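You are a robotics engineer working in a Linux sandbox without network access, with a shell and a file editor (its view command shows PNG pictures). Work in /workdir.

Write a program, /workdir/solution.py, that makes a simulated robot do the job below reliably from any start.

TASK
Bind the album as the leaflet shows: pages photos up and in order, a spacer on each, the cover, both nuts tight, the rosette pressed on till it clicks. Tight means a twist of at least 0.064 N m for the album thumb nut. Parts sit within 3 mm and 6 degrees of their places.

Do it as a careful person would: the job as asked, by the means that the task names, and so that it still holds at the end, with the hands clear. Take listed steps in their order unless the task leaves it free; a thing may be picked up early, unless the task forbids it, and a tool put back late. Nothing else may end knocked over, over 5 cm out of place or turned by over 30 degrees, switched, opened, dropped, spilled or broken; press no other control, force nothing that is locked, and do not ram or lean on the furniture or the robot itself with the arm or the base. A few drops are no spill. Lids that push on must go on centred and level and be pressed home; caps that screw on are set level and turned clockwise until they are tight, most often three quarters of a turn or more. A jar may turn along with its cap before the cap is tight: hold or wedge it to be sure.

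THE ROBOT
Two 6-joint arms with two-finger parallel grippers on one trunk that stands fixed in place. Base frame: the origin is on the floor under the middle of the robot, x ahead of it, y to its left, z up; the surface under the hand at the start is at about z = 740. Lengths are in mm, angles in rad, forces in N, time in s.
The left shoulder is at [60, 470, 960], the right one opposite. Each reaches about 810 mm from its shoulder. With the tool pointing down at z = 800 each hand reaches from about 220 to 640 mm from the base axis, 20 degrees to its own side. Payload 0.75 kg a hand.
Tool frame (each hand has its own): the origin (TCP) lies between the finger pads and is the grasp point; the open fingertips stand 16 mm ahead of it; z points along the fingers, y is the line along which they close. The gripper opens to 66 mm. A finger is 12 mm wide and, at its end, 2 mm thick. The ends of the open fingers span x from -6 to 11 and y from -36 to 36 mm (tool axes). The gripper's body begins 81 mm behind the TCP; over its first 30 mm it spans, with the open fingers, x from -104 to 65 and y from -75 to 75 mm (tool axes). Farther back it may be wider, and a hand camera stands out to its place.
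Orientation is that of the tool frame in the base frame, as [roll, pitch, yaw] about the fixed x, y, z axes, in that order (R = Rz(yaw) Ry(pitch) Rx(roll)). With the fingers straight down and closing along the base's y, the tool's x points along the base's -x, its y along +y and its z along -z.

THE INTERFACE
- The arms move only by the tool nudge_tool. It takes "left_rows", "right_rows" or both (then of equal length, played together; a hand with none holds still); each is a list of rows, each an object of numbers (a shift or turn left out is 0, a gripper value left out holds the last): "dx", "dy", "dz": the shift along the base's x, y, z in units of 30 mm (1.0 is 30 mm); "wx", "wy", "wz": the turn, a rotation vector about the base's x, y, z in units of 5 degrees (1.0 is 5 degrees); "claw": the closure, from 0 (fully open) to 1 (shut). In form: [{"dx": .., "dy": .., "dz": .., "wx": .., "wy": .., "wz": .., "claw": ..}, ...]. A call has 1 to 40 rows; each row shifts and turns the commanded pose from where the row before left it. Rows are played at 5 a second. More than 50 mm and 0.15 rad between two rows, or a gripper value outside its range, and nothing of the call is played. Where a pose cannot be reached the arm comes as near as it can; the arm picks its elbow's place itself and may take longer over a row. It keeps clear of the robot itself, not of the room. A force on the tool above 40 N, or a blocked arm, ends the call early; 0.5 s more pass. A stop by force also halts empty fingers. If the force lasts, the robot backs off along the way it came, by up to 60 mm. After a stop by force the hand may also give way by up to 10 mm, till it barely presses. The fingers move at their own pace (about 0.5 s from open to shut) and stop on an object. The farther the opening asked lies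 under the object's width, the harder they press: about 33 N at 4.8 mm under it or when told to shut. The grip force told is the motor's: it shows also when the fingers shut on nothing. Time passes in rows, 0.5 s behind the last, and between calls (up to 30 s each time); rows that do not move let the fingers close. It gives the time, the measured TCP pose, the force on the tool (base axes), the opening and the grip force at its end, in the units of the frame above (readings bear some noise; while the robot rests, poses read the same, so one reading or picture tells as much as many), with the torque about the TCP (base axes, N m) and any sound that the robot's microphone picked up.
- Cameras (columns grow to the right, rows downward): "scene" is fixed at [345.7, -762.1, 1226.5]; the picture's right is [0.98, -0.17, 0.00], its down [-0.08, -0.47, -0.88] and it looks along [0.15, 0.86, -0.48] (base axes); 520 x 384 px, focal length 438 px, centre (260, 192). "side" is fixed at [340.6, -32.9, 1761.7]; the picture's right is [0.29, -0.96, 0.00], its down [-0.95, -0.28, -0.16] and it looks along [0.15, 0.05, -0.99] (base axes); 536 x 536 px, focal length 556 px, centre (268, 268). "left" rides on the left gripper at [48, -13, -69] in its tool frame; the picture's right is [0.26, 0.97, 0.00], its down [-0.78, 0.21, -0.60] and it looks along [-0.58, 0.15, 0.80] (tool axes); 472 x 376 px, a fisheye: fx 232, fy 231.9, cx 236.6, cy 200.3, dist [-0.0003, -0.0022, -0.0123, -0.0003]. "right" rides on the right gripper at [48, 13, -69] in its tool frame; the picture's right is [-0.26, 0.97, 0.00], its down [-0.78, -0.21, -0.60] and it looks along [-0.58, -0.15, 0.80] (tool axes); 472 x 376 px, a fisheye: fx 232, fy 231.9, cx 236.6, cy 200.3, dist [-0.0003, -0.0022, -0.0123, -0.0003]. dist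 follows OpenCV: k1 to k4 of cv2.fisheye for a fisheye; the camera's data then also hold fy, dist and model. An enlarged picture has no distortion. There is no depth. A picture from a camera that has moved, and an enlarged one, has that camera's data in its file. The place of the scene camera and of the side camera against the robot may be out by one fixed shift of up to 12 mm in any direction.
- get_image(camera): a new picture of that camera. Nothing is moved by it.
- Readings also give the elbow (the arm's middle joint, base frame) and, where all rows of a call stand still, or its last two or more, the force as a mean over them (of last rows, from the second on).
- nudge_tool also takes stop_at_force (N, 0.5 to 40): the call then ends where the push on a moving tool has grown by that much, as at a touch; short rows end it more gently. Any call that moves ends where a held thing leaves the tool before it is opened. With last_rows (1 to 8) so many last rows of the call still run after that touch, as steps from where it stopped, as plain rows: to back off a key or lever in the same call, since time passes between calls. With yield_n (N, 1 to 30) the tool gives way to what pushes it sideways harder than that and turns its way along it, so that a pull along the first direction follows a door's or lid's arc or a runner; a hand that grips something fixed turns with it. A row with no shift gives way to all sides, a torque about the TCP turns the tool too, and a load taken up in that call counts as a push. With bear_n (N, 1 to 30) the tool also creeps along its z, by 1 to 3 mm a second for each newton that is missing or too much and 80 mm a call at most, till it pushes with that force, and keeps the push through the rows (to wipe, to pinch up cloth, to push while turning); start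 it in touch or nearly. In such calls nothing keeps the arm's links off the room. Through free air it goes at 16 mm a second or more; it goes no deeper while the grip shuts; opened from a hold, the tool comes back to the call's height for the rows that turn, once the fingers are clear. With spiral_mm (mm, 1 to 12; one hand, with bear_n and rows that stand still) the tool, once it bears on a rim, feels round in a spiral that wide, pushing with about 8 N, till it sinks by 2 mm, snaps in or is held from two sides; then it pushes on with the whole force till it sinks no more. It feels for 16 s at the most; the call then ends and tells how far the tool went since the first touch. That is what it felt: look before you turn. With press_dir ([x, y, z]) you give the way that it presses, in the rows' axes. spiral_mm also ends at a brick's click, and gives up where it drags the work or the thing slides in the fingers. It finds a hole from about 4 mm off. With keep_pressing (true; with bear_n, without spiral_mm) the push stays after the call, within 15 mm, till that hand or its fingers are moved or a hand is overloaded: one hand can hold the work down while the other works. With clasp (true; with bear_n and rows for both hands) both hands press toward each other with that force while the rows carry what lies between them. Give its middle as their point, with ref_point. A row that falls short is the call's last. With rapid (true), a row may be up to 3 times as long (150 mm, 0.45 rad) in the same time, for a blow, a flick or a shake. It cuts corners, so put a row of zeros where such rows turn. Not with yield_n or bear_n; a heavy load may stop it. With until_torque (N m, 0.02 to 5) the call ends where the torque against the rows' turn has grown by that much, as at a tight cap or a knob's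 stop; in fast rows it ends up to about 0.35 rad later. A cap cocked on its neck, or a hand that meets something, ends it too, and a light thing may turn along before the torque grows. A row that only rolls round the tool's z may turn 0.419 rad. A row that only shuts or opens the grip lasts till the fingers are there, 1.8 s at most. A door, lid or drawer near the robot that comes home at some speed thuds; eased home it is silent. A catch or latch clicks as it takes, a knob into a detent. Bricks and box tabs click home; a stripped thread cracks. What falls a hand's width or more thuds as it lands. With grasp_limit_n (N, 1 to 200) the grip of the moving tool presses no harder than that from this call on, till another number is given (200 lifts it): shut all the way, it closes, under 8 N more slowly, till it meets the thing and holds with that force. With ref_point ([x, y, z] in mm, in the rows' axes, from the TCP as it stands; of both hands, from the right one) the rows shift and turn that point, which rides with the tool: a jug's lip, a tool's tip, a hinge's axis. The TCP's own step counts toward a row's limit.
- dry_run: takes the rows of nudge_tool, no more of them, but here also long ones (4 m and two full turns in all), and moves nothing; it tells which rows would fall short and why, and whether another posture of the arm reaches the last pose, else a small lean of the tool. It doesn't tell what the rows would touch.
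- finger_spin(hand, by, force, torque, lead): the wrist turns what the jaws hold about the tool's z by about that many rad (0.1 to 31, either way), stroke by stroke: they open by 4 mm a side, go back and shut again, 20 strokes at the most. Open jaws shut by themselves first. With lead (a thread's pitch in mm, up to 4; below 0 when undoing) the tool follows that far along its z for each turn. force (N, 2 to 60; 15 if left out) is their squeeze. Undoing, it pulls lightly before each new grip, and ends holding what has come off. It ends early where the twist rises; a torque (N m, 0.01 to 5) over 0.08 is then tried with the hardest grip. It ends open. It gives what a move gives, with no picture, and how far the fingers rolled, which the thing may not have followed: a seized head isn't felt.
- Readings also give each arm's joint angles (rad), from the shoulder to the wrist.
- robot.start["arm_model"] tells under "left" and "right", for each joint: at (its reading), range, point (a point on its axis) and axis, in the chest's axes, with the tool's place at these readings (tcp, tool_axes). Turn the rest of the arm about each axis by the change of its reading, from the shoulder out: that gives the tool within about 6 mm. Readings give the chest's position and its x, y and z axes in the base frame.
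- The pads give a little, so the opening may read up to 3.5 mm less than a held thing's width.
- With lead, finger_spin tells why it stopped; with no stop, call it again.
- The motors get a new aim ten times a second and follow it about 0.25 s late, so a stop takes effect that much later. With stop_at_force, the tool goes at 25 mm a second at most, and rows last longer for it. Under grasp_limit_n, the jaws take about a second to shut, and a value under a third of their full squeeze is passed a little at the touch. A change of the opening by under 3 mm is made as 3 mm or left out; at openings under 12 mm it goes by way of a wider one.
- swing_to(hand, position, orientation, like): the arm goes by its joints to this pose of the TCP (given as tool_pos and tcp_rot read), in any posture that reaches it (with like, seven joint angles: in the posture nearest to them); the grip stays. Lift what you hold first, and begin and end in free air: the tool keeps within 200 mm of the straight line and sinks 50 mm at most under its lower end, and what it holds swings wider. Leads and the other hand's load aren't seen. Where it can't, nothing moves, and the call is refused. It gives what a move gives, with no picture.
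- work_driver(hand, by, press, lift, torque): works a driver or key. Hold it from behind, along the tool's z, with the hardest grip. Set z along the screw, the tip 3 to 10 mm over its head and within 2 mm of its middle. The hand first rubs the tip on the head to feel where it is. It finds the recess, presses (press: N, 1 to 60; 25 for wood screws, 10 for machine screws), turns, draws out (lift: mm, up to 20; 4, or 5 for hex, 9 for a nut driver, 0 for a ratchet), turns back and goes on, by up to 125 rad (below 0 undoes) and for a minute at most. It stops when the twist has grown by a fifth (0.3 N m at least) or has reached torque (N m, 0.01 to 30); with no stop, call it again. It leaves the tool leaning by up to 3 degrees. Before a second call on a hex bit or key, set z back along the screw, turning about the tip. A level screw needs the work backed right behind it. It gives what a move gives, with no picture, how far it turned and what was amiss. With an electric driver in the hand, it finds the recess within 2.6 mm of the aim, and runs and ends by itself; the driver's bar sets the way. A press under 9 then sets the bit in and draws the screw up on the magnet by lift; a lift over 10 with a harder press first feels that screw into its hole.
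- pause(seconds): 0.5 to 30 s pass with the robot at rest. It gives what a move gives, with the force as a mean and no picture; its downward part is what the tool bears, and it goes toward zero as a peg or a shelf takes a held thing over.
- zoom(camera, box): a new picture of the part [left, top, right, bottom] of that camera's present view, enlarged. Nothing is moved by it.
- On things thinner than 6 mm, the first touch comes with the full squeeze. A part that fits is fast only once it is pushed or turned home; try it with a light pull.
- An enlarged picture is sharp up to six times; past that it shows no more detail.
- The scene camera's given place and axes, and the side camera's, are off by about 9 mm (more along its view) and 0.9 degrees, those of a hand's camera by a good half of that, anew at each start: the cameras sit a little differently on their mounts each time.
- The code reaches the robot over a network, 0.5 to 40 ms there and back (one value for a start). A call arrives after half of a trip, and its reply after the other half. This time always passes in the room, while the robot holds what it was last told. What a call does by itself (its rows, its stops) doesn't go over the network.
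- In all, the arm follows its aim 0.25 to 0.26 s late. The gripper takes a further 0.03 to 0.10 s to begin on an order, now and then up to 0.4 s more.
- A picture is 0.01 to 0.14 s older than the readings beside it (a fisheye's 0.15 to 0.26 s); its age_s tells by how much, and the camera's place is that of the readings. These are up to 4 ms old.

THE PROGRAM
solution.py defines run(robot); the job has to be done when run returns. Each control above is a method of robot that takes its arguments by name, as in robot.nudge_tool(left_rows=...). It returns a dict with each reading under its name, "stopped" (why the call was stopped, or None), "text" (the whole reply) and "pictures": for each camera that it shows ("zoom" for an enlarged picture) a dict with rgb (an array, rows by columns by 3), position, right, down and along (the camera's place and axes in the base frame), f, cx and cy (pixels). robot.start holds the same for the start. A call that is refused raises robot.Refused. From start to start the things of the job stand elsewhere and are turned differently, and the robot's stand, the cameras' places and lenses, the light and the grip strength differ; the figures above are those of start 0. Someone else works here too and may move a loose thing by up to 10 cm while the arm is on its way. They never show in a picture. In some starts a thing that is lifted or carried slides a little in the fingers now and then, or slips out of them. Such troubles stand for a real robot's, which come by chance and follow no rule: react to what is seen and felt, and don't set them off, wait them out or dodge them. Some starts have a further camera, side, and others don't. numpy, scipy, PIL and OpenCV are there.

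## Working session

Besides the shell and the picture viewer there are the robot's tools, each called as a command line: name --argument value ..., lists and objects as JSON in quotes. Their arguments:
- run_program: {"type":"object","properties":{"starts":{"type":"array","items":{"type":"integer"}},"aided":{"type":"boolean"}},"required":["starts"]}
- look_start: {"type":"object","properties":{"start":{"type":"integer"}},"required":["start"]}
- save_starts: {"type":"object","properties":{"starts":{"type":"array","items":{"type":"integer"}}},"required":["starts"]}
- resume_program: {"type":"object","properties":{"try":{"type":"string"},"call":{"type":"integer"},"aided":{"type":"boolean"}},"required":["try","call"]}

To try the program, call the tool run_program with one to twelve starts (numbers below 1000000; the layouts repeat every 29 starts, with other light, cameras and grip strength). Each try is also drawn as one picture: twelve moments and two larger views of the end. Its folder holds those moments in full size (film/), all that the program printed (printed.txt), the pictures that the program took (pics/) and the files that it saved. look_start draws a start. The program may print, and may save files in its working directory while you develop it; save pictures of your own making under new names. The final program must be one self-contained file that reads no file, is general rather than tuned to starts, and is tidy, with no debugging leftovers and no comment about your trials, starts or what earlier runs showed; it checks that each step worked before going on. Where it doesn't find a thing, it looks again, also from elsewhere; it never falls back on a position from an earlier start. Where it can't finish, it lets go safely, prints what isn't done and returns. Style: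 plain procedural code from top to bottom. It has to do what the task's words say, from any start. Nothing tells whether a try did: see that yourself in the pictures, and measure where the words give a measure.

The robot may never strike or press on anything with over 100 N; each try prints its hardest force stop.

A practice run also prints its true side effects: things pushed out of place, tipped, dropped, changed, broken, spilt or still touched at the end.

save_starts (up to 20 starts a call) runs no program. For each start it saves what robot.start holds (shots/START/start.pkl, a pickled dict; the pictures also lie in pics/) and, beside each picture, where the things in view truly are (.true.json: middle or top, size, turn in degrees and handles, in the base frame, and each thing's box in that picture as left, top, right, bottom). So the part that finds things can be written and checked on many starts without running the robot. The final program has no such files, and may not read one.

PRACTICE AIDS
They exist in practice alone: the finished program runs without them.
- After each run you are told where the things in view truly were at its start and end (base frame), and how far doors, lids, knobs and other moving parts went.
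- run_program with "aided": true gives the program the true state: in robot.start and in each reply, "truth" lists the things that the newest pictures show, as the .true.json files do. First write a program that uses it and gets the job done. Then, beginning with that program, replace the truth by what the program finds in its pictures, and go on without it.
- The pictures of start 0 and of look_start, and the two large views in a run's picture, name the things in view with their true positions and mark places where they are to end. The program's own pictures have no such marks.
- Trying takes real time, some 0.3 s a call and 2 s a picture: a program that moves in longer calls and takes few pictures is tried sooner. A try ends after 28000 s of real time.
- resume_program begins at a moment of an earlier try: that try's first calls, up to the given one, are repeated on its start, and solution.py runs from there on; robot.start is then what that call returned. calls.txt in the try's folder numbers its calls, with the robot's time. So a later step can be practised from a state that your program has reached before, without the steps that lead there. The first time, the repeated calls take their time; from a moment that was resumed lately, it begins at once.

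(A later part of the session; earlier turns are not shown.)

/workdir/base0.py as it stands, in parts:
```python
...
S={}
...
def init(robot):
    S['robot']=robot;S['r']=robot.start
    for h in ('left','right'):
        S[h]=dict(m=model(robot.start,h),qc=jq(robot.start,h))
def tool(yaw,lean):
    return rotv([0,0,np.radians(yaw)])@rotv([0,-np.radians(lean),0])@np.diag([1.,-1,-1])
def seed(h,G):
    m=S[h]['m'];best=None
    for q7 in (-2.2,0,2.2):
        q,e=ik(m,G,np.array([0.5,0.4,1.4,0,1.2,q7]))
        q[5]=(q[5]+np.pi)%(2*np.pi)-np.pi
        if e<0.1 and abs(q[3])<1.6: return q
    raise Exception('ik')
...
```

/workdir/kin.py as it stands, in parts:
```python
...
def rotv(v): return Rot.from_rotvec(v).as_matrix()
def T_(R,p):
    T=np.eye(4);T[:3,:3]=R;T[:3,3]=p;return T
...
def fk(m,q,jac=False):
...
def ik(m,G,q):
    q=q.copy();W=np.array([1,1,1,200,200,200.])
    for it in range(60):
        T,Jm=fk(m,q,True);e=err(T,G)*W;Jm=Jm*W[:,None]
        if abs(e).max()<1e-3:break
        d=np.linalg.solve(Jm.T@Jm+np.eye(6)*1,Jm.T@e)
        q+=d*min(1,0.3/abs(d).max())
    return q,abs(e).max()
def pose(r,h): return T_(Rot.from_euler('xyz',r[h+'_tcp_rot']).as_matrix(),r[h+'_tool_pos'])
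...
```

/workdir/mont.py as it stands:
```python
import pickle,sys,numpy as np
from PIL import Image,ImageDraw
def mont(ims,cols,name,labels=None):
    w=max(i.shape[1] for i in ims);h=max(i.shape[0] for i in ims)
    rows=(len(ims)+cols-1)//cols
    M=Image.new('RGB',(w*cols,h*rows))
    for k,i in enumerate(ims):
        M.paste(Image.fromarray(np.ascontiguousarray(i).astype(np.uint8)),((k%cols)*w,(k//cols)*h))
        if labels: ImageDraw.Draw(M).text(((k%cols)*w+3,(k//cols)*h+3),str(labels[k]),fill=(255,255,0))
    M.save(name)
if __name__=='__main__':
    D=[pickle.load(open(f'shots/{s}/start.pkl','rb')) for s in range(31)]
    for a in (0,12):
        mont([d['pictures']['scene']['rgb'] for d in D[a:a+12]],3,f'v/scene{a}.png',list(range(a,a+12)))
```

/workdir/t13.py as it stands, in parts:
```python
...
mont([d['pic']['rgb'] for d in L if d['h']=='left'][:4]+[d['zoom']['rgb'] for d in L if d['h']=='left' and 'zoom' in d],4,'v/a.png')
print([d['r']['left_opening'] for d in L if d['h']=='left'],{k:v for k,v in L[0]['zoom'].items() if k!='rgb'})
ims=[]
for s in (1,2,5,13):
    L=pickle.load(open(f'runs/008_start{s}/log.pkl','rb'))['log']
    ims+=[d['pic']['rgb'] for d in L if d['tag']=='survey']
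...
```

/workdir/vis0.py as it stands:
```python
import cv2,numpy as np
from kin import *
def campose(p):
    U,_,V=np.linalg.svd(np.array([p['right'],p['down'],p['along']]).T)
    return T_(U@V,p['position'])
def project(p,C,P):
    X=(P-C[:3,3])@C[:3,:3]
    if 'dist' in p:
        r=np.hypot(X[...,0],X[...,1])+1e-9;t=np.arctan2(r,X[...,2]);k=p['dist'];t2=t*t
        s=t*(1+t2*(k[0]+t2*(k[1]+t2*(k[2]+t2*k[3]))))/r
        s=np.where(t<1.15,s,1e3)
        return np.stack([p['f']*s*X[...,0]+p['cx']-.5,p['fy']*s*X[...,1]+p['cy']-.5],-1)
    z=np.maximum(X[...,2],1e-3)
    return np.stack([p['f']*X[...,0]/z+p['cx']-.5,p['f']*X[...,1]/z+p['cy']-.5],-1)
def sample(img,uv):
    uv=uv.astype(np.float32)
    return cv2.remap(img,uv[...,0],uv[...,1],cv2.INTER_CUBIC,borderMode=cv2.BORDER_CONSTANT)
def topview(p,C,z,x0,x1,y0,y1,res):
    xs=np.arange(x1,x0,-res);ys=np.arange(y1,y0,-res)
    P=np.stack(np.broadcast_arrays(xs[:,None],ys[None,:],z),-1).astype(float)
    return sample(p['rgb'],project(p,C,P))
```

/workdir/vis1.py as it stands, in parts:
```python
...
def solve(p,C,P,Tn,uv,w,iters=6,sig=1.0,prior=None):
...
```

View /workdir/v/a.png

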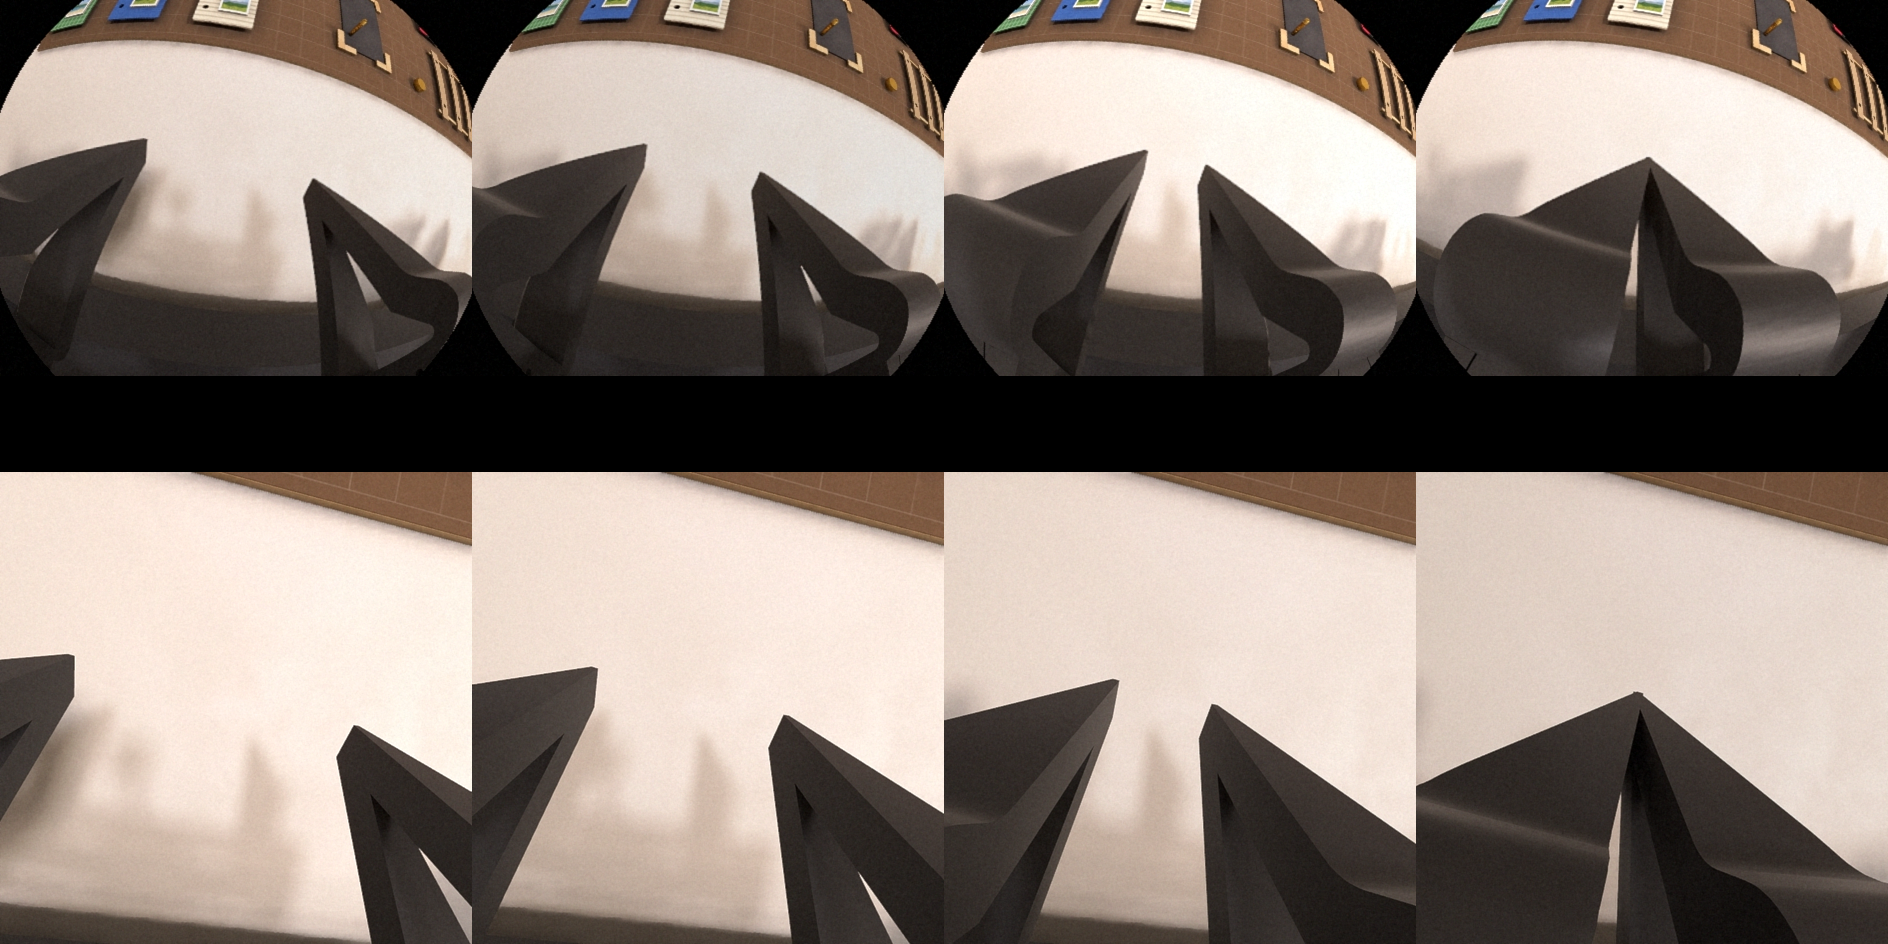

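View /workdir/v/b.png

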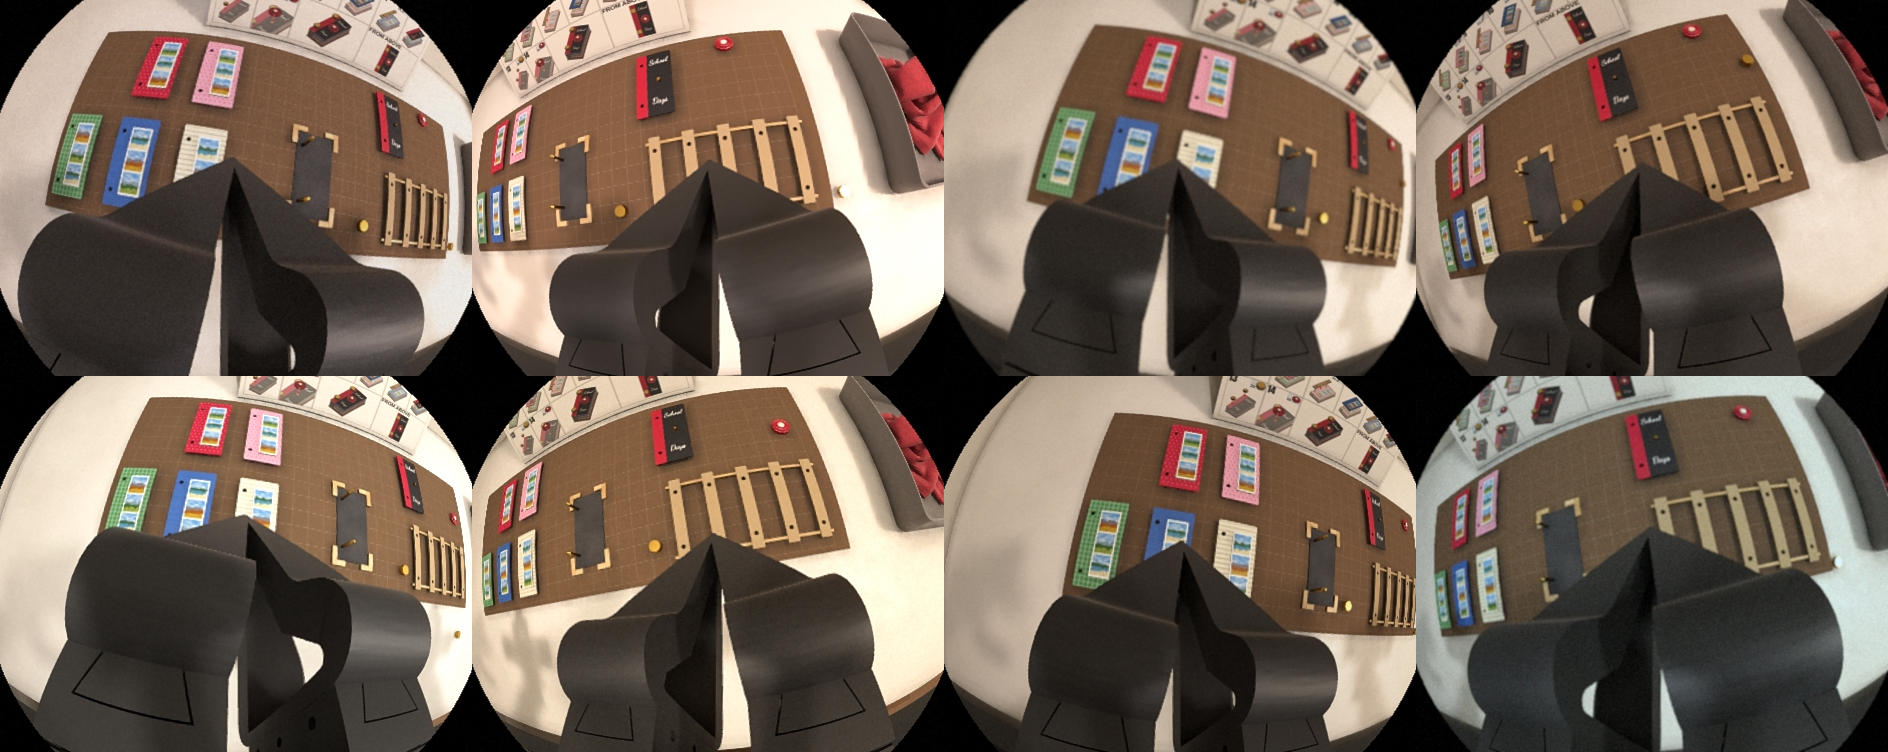

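```bash
cd /workdir && cat > t14.py <<'E'
from mont import *
from vis1 import *
from scipy.optimize import least_squares
from scipy.ndimage import map_coordinates,distance_transform_edt as edt
np.set_printoptions(suppress=True,linewidth=160,precision=3)
obs=[];M0=[]
for s in (1,2,5,13):
    L=pickle.load(open(f'runs/008_start{s}/log.pkl','rb'))['log']
    for h in('left','right'):
        Ms=[]
        for d in L:
            if d['h']==h and 'zoom' in d and d['r'][h+'_opening']>10:
                z=d['zoom'];g=z['rgb'].astype(np.float32).mean(2)
                gu=cv2.resize(g,None,fx=4,fy=4,interpolation=cv2.INTER_CUBIC)
                hi=cv2.resize(cv2.dilate(cv2.blur(g,(3,3)),np.ones((7,7))),None,fx=4,fy=4);lo=cv2.resize(cv2.erode(cv2.blur(g,(3,3)),np.ones((7,7))),None,fx=4,fy=4)
                m=np.where((hi>110)&(lo<80),gu<(hi+lo)/2,gu<95)
                sd=((edt(~m)-edt(m))/4).astype(np.float32)
                obs.append((len(M0),z,sd,d['r'][h+'_opening']));Ms.append(np.linalg.inv(pose(d['r'],h))@campose(z))
        M=np.mean(Ms,0);U,_,V=np.linalg.svd(M[:3,:3]);M[:3,:3]=U@V;M0.append(M)
def pts(g,op):
    P1=np.array([g[0],g[1],g[2]]);P2=np.array([g[3],g[4],g[5]]);A0=np.array([g[6],g[7],g[2]]);A1=np.array([g[8],g[9],-14]);C1=np.array([g[10],g[11],-14])
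    P=np.vstack([np.linspace(A0,A1,14)[1:],np.linspace(P1,P2,8)[1:-1],np.linspace(P2,C1,14)[1:],[(P1+A0)/2]])+[0,op/2,0]
    return np.vstack([P,P*[1,-1,1]])
def cam(k,x): return T_(rotv(x[3:]/100)@M0[k][:3,:3],M0[k][:3,3]+x[:3])
def res(v):
    g=v[:12];X=v[12:].reshape(-1,6);r=[]
    for k,z,sd,op in obs:
        uv=project(z,cam(k,X[k]),pts(g,op))
        r.append(map_coordinates(sd,[uv[:,1]*4+1.5,uv[:,0]*4+1.5],order=1,mode='nearest')/0.3)
    return np.concatenate(r+[(X/[4,4,4,.6,.6,.6]).ravel(),(g-g0)/10,[(g[2]-g[5])/.01,(g[6]-g[0])/0.1]])
g0=np.array([5,0,16,-5,0,16,5,2,14,14,-14,0.])
v=np.r_[g0,np.zeros(6*len(M0))]
for fs in(20,2):
    o=least_squares(res,v,loss='soft_l1',f_scale=fs,diff_step=None,x_scale=1.,max_nfev=60);v=o.x
    print(o.cost,np.median(abs(o.fun))*.3,v[:12]);print(v[12:].reshape(-1,6))
ims=[]
for k,z,sd,op in obs[:3]+obs[9:12]:
    I=z['rgb'].copy();uv=project(z,cam(k,v[12:].reshape(-1,6)[k]),pts(v[:12],op))
    for u in uv:cv2.circle(I,(int(round(u[0])),int(round(u[1]))),1,(255,0,0),-1)
    ims.append(I[130:400])
mont(ims,3,'v/a.png');print(np.mean(M0[::2],0),np.mean(M0[1::2],0))
E
time python3 t14.py
```

```text
6491.172392155029 0.3998340010643005 [  6.694   0.163  14.101  -3.286   0.07   14.124   6.725   1.429  13.312  11.744 -12.005   2.33 ]
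[[-4.427  3.885  5.911  0.261 -0.083 -0.908]
 [ 0.54  -1.917 -2.918 -0.176 -0.086  0.234]
 [ 1.958  2.015 -5.486 -0.016  0.224 -0.416]
 [ 2.276  1.358 -4.39  -1.327  0.054 -0.036]
 [-7.133 -0.131 -1.683 -1.033 -3.923 -0.147]
 [ 0.388 -2.999 -5.525  0.121 -0.028  0.183]
 [ 2.703 -0.009 -1.825  0.207 -0.29  -0.205]
 [-3.585 -2.889  1.241 -0.18  -0.26   0.399]]
2074.5237999098617 0.3229070663452148 [  6.515   0.162  13.359  -3.298   0.044  13.343   6.639   1.46   12.631  12.325 -12.632   2.556]
[[-4.197  4.323  5.49   0.647 -0.625 -0.544]
 [ 0.584 -1.691 -3.678 -0.061 -0.283  0.36 ]
 [ 1.927  2.357 -6.217  0.244  0.15  -0.165]
 [ 2.082  1.634 -5.239 -1.149  0.187  0.057]
 [-8.622  0.093 -3.689 -0.813 -1.779  0.161]
 [ 0.277 -2.833 -6.312  0.276 -0.016  0.197]
 [ 2.52   0.397 -2.734  0.537 -0.07   0.11 ]
 [-3.347 -2.75   0.881 -0.052 -0.888  0.412]]
[[  0.256  -0.776  -0.577  48.483]
 [  0.967   0.206   0.153 -12.691]
 [  0.     -0.597   0.803 -70.063]
 [  0.      0.      0.      1.   ]] [[ -0.256  -0.776  -0.577  47.834]
 [  0.967  -0.205  -0.152  12.925]
 [ -0.     -0.597   0.802 -69.404]
 [  0.      0.      0.      1.   ]]
real	0m18.950s
user	0m24.944s
sys	0m1.303s
```

View /workdir/v/a.png

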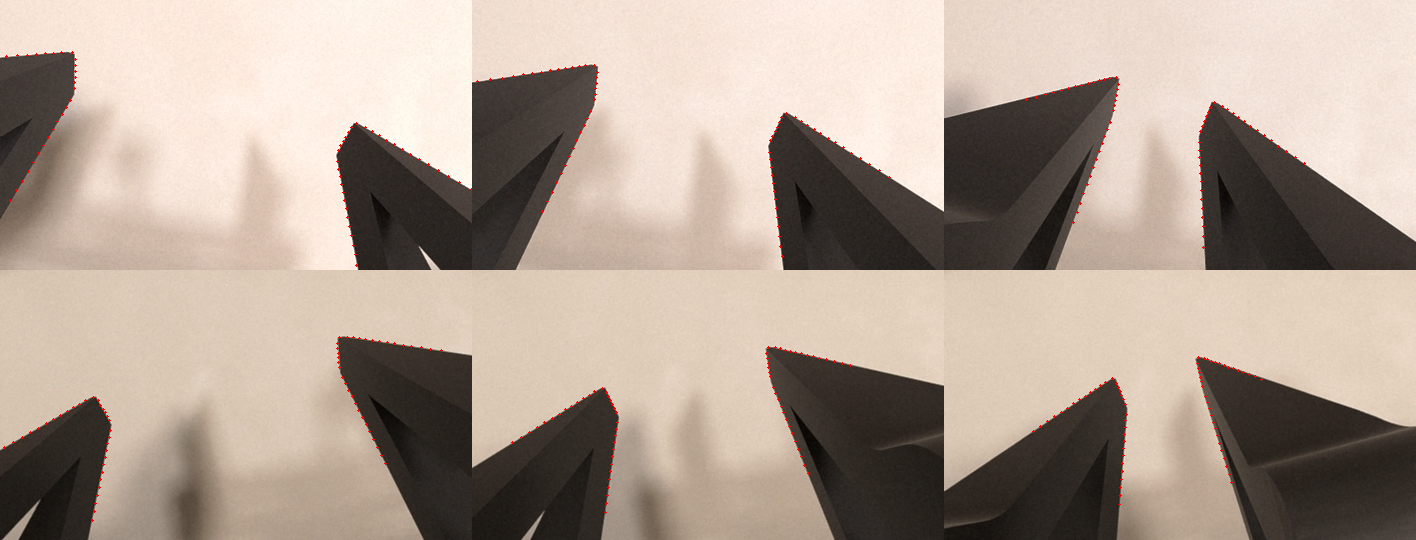

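```bash
cd /workdir && cat > t15.py <<'E'
exec(open('t14.py').read().split('def pts')[0])
def half(g):
    P1=np.array([g[0],g[1],g[2]]);P2=np.array([g[3],g[4],g[5]]);A0=np.array([g[6],g[7],g[2]]);A1=np.array([g[8],g[9],-14]);C1=np.array([g[10],g[11],-14])
    return np.vstack([np.linspace(A0,A1,14)[1:],np.linspace(P1,P2,8)[1:-1],np.linspace(P2,C1,14)[1:],[(P1+A0)/2]])
def pts(g,op): return np.vstack([half(g[:12])+[0,op/2,0],(half(g[:12]+g[12:24])+[0,op/2,0])*[1,-1,1]])
def cam(k,x): return T_(rotv(x[3:]/100)@M0[k][:3,:3],M0[k][:3,3]+x[:3])
def res(v):
    g=v[:24];X=v[24:].reshape(-1,6);r=[]
    for k,z,sd,op in obs:
        uv=project(z,cam(k,X[k]),pts(g,op))
        r.append(map_coordinates(sd,[uv[:,1]*4+1.5,uv[:,0]*4+1.5],order=1,mode='nearest')/0.3)
    return np.concatenate(r+[(X/[4,4,4,.6,.6,.6]).ravel(),(g[:12]-g0)/10,g[12:]/SY,[(g[2]-g[5])/.01,(g[6]-g[0])/0.1]])
def jac(v):
    r=res(v);return np.array([(res(v+np.eye(len(v))[i]*.1)-res(v-np.eye(len(v))[i]*.1))/.2 for i in range(len(v))]).T
g0=np.array([5,0,16,-5,0,16,5,2,14,14,-14,0.])
v=np.r_[6.515,0.162,13.359,-3.298,0.044,13.343,6.639,1.46,12.631,12.325,-12.632,2.556,np.zeros(12+6*len(M0))]
for SY in(.001,.5):
  for it in range(12):
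    r=res(v);Jm=jac(v);W=1/np.sqrt(1+r**2/4);W[len(obs)*66:]=1
    v=v-np.linalg.solve(Jm.T@(Jm*W[:,None]),Jm.T@(W*r))
  r=res(v);print(np.median(abs(r))*.3,v[:12],v[12:24]);print(v[24:].reshape(-1,6))
  R=r[:len(obs)*66].reshape(len(obs),66)*.3;print(np.median(R,0).round(1));print(np.median(abs(R),1).reshape(-1,3).round(2).T)
E
time python3 t15.py
```

```text
0.33391624689102173 [  3.139   0.181  12.926  -6.187   0.092  12.907   4.134   0.491   9.389  12.464 -15.149   2.414] [-0.  0.  0. -0. -0. -0. -0. -0.  0.  0. -0. -0.]
[[ -7.625   4.348   4.448   0.702   0.267  -0.585]
 [ -2.324  -1.401  -4.173   0.165  -0.331   0.556]
 [ -1.184   2.536  -6.975   0.401   0.472  -0.097]
 [ -1.217   1.569  -6.113  -1.24    0.742   0.077]
 [-15.06   -0.861  -5.617  -1.517   3.383  -0.709]
 [ -2.928  -3.162  -7.17   -0.02    0.446   0.037]
 [ -0.356   0.57   -3.377   0.716  -0.072   0.166]
 [ -6.47   -2.649   0.073   0.011  -0.511   0.51 ]]
[-0.2 -0.2 -0.2 -0.  -0.   0.1  0.   0.   0.   0.1  0.   0.  -0.1 -0.3 -0.2 -0.2 -0.   0.1  0.1  0.  -0.   0.  -0.1 -0.1 -0.1 -0.   0.1  0.  -0.   0.2  0.1
 -0.1  0.   0.2  0.2  0.1  0.1  0.2  0.2  0.   0.2  0.   0.   0.1 -0.1 -0.3  0.  -0.   0.   0.1 -0.1  0.2 -0.1  0.  -0.2 -0.1 -0.1 -0.1 -0.1  0.  -0.   0.1
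  0.   0.1  0.1  0.1]
[[0.4  0.27 0.42 0.29 1.07 0.28 0.28 0.3 ]
 [0.35 0.34 0.27 0.3  1.   0.33 0.26 0.2 ]
 [0.47 0.45 0.35 0.41 0.86 0.41 0.38 0.39]]
0.2761544018983841 [  3.779   0.007  11.835  -6.132  -0.077  11.831   3.799   1.462   8.904  12.257 -15.22    2.314] [-0.57   0.41   0.735  0.064  0.168 -0.362 -0.185 -0.047 -0.088  0.38  -0.1    0.18 ]
[[ -8.184   4.356   3.408   0.765   0.937  -0.486]
 [ -3.072  -1.435  -5.338   0.309   0.549   0.478]
 [ -1.681   2.523  -8.036   0.413   0.989   0.018]
 [ -2.005   1.714  -7.244  -0.882   1.636   0.043]
 [-12.897   1.177  -6.179   0.296   0.103   0.728]
 [ -3.686  -2.865  -8.282   0.42    1.264   0.125]
 [ -0.923   0.617  -4.522   0.722   0.629   0.37 ]
 [ -7.092  -2.751  -1.028   0.111   0.2     0.384]]
[ 0.   0.  -0.  -0.1  0.  -0.   0.   0.1 -0.   0.  -0.  -0.1 -0.1 -0.1 -0.2 -0.1 -0.   0.1  0.2  0.  -0.  -0.  -0.  -0.1 -0.  -0.1 -0.1  0.   0.2  0.1 -0.
  0.3 -0.  -0.1 -0.1 -0.  -0.   0.1 -0.1 -0.   0.  -0.1  0.   0.  -0.1  0.  -0.  -0.1 -0.1  0.  -0.2 -0.2  0.1  0.1 -0.  -0.   0.  -0.   0.1 -0.  -0.1  0.1
  0.   0.   0.  -0.1]
[[0.32 0.2  0.38 0.29 0.25 0.22 0.26 0.21]
 [0.38 0.31 0.18 0.21 0.36 0.31 0.16 0.16]
 [0.4  0.45 0.28 0.3  0.54 0.4  0.25 0.32]]
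real	0m18.176s
user	0m19.748s
sys	0m0.956s
```

```bash
cd /workdir
python3 - <<'E'
import pickle
from kin import *
np.set_printoptions(suppress=True,linewidth=160,precision=3)
for s in (0,1,5,13,20):
    d=pickle.load(open(f'shots/{s}/start.pkl','rb'))
    print(d['chest position'],d['chest axes'],d['left_tool_pos'])
print(d.keys());print(d['arm_model']['left'])
exec(open('base0.py').read())
class R:start=d
init(R)
for h,p in(('left',(505,50,790)),('left',(480,385,770)),('left',(635,205,770)),('left',(380,0,770)),('right',(380,0,770)),('right',(480,-290,770)),('right',(635,-105,770)),('left',(480,435,770))):
    G=T_(tool(0,33),p);q=seed(h,G);G[2,3]-=10;q2=ik(S[h]['m'],G,q)[0]
    print(h,p,q,((q2-q)*1000).round(1),fk(S[h]['m'],q,True)[1][2].round())
E
```

```text
[-0.0, 0.0, 959.8] [[1.0, 0.0, 0.0], [0.0, 1.0, 0.0], [0.0, 0.0, 1.0]] [331.0, 123.2, 1042.2]
[0.0, -0.1, 960.0] [[1.0, 0.0, 0.0], [0.0, 1.0, 0.0], [0.0, 0.0, 1.0]] [333.6, 114.7, 990.7]
[-0.1, 0.1, 959.9] [[1.0, 0.0, 0.0], [0.0, 1.0, 0.0], [0.0, 0.0, 1.0]] [346.3, 64.8, 1035.5]
[-0.1, -0.1, 959.9] [[1.0, 0.0, 0.0], [0.0, 1.0, 0.0], [0.0, 0.0, 1.0]] [347.9, 53.3, 981.6]
[-0.0, -0.0, 959.9] [[1.0, 0.0, 0.0], [0.0, 1.0, 0.0], [0.0, 0.0, 1.0]] [338.6, 97.6, 994.0]
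dict_keys(['stopped', 'text', 'clock', 'left_tool_pos', 'left_tcp_rot', 'left_force', 'left_torque', 'left_opening', 'left_grasp_force', 'left_joint angles', 'left_elbow', 'right_tool_pos', 'right_tcp_rot', 'right_force', 'right_torque', 'right_opening', 'right_grasp_force', 'right_joint angles', 'right_elbow', 'chest position', 'chest axes', 'pictures', 'arm_model'])
{'at': [0.92817, 0.39008, 0.00017, 1.25123, 0.0007, 1.51634, 0.92293], 'range': [[-3.05433, 3.05433], [-1.81514, 1.22173], [0.0, 0.0], [0.03491, 3.10669], [-3.05433, 3.05433], [-1.8326, 2.19911], [-3.05433, 3.05433]], 'point': [[60.0, 470.0, -48.0], [60.0, 470.0, 0.0], [60.0, 470.0, 0.0], [161.4, 334.6, 254.8], [280.9, 174.9, 240.8], [340.7, 95.0, 233.7], [339.6, 96.3, 129.0]], 'axis': [[0.0, 0.0, -1.0], [0.8005, 0.5993, 0.0], [0.0, 0.0, 0.0], [0.8005, 0.5993, 0.0], [-0.5978, 0.7986, 0.0703], [0.8005, 0.5993, -0.0007], [0.0101, -0.0124, 0.9999]], 'slides': [False, False, False, False, False, False, False], 'tcp': [338.7, 97.5, 34.0], 'tool_axes': [[-0.9999, 0.0045, 0.0094], [0.0046, 0.9999, 0.0123], [-0.0093, 0.0124, -0.9999]]}
left (505, 50, 790) [ 0.896  0.906  1.152 -0.632  0.804 -1.864] [  0.   19.1  -1.  -10.5 -14.5  15.1] [  -0. -606. -333.  -75.  -31.    0.]Traceback (most recent call last):
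  File "<stdin>", line 12, in <module>
  File "<string>", line 16, in seed
Exception: ik
```

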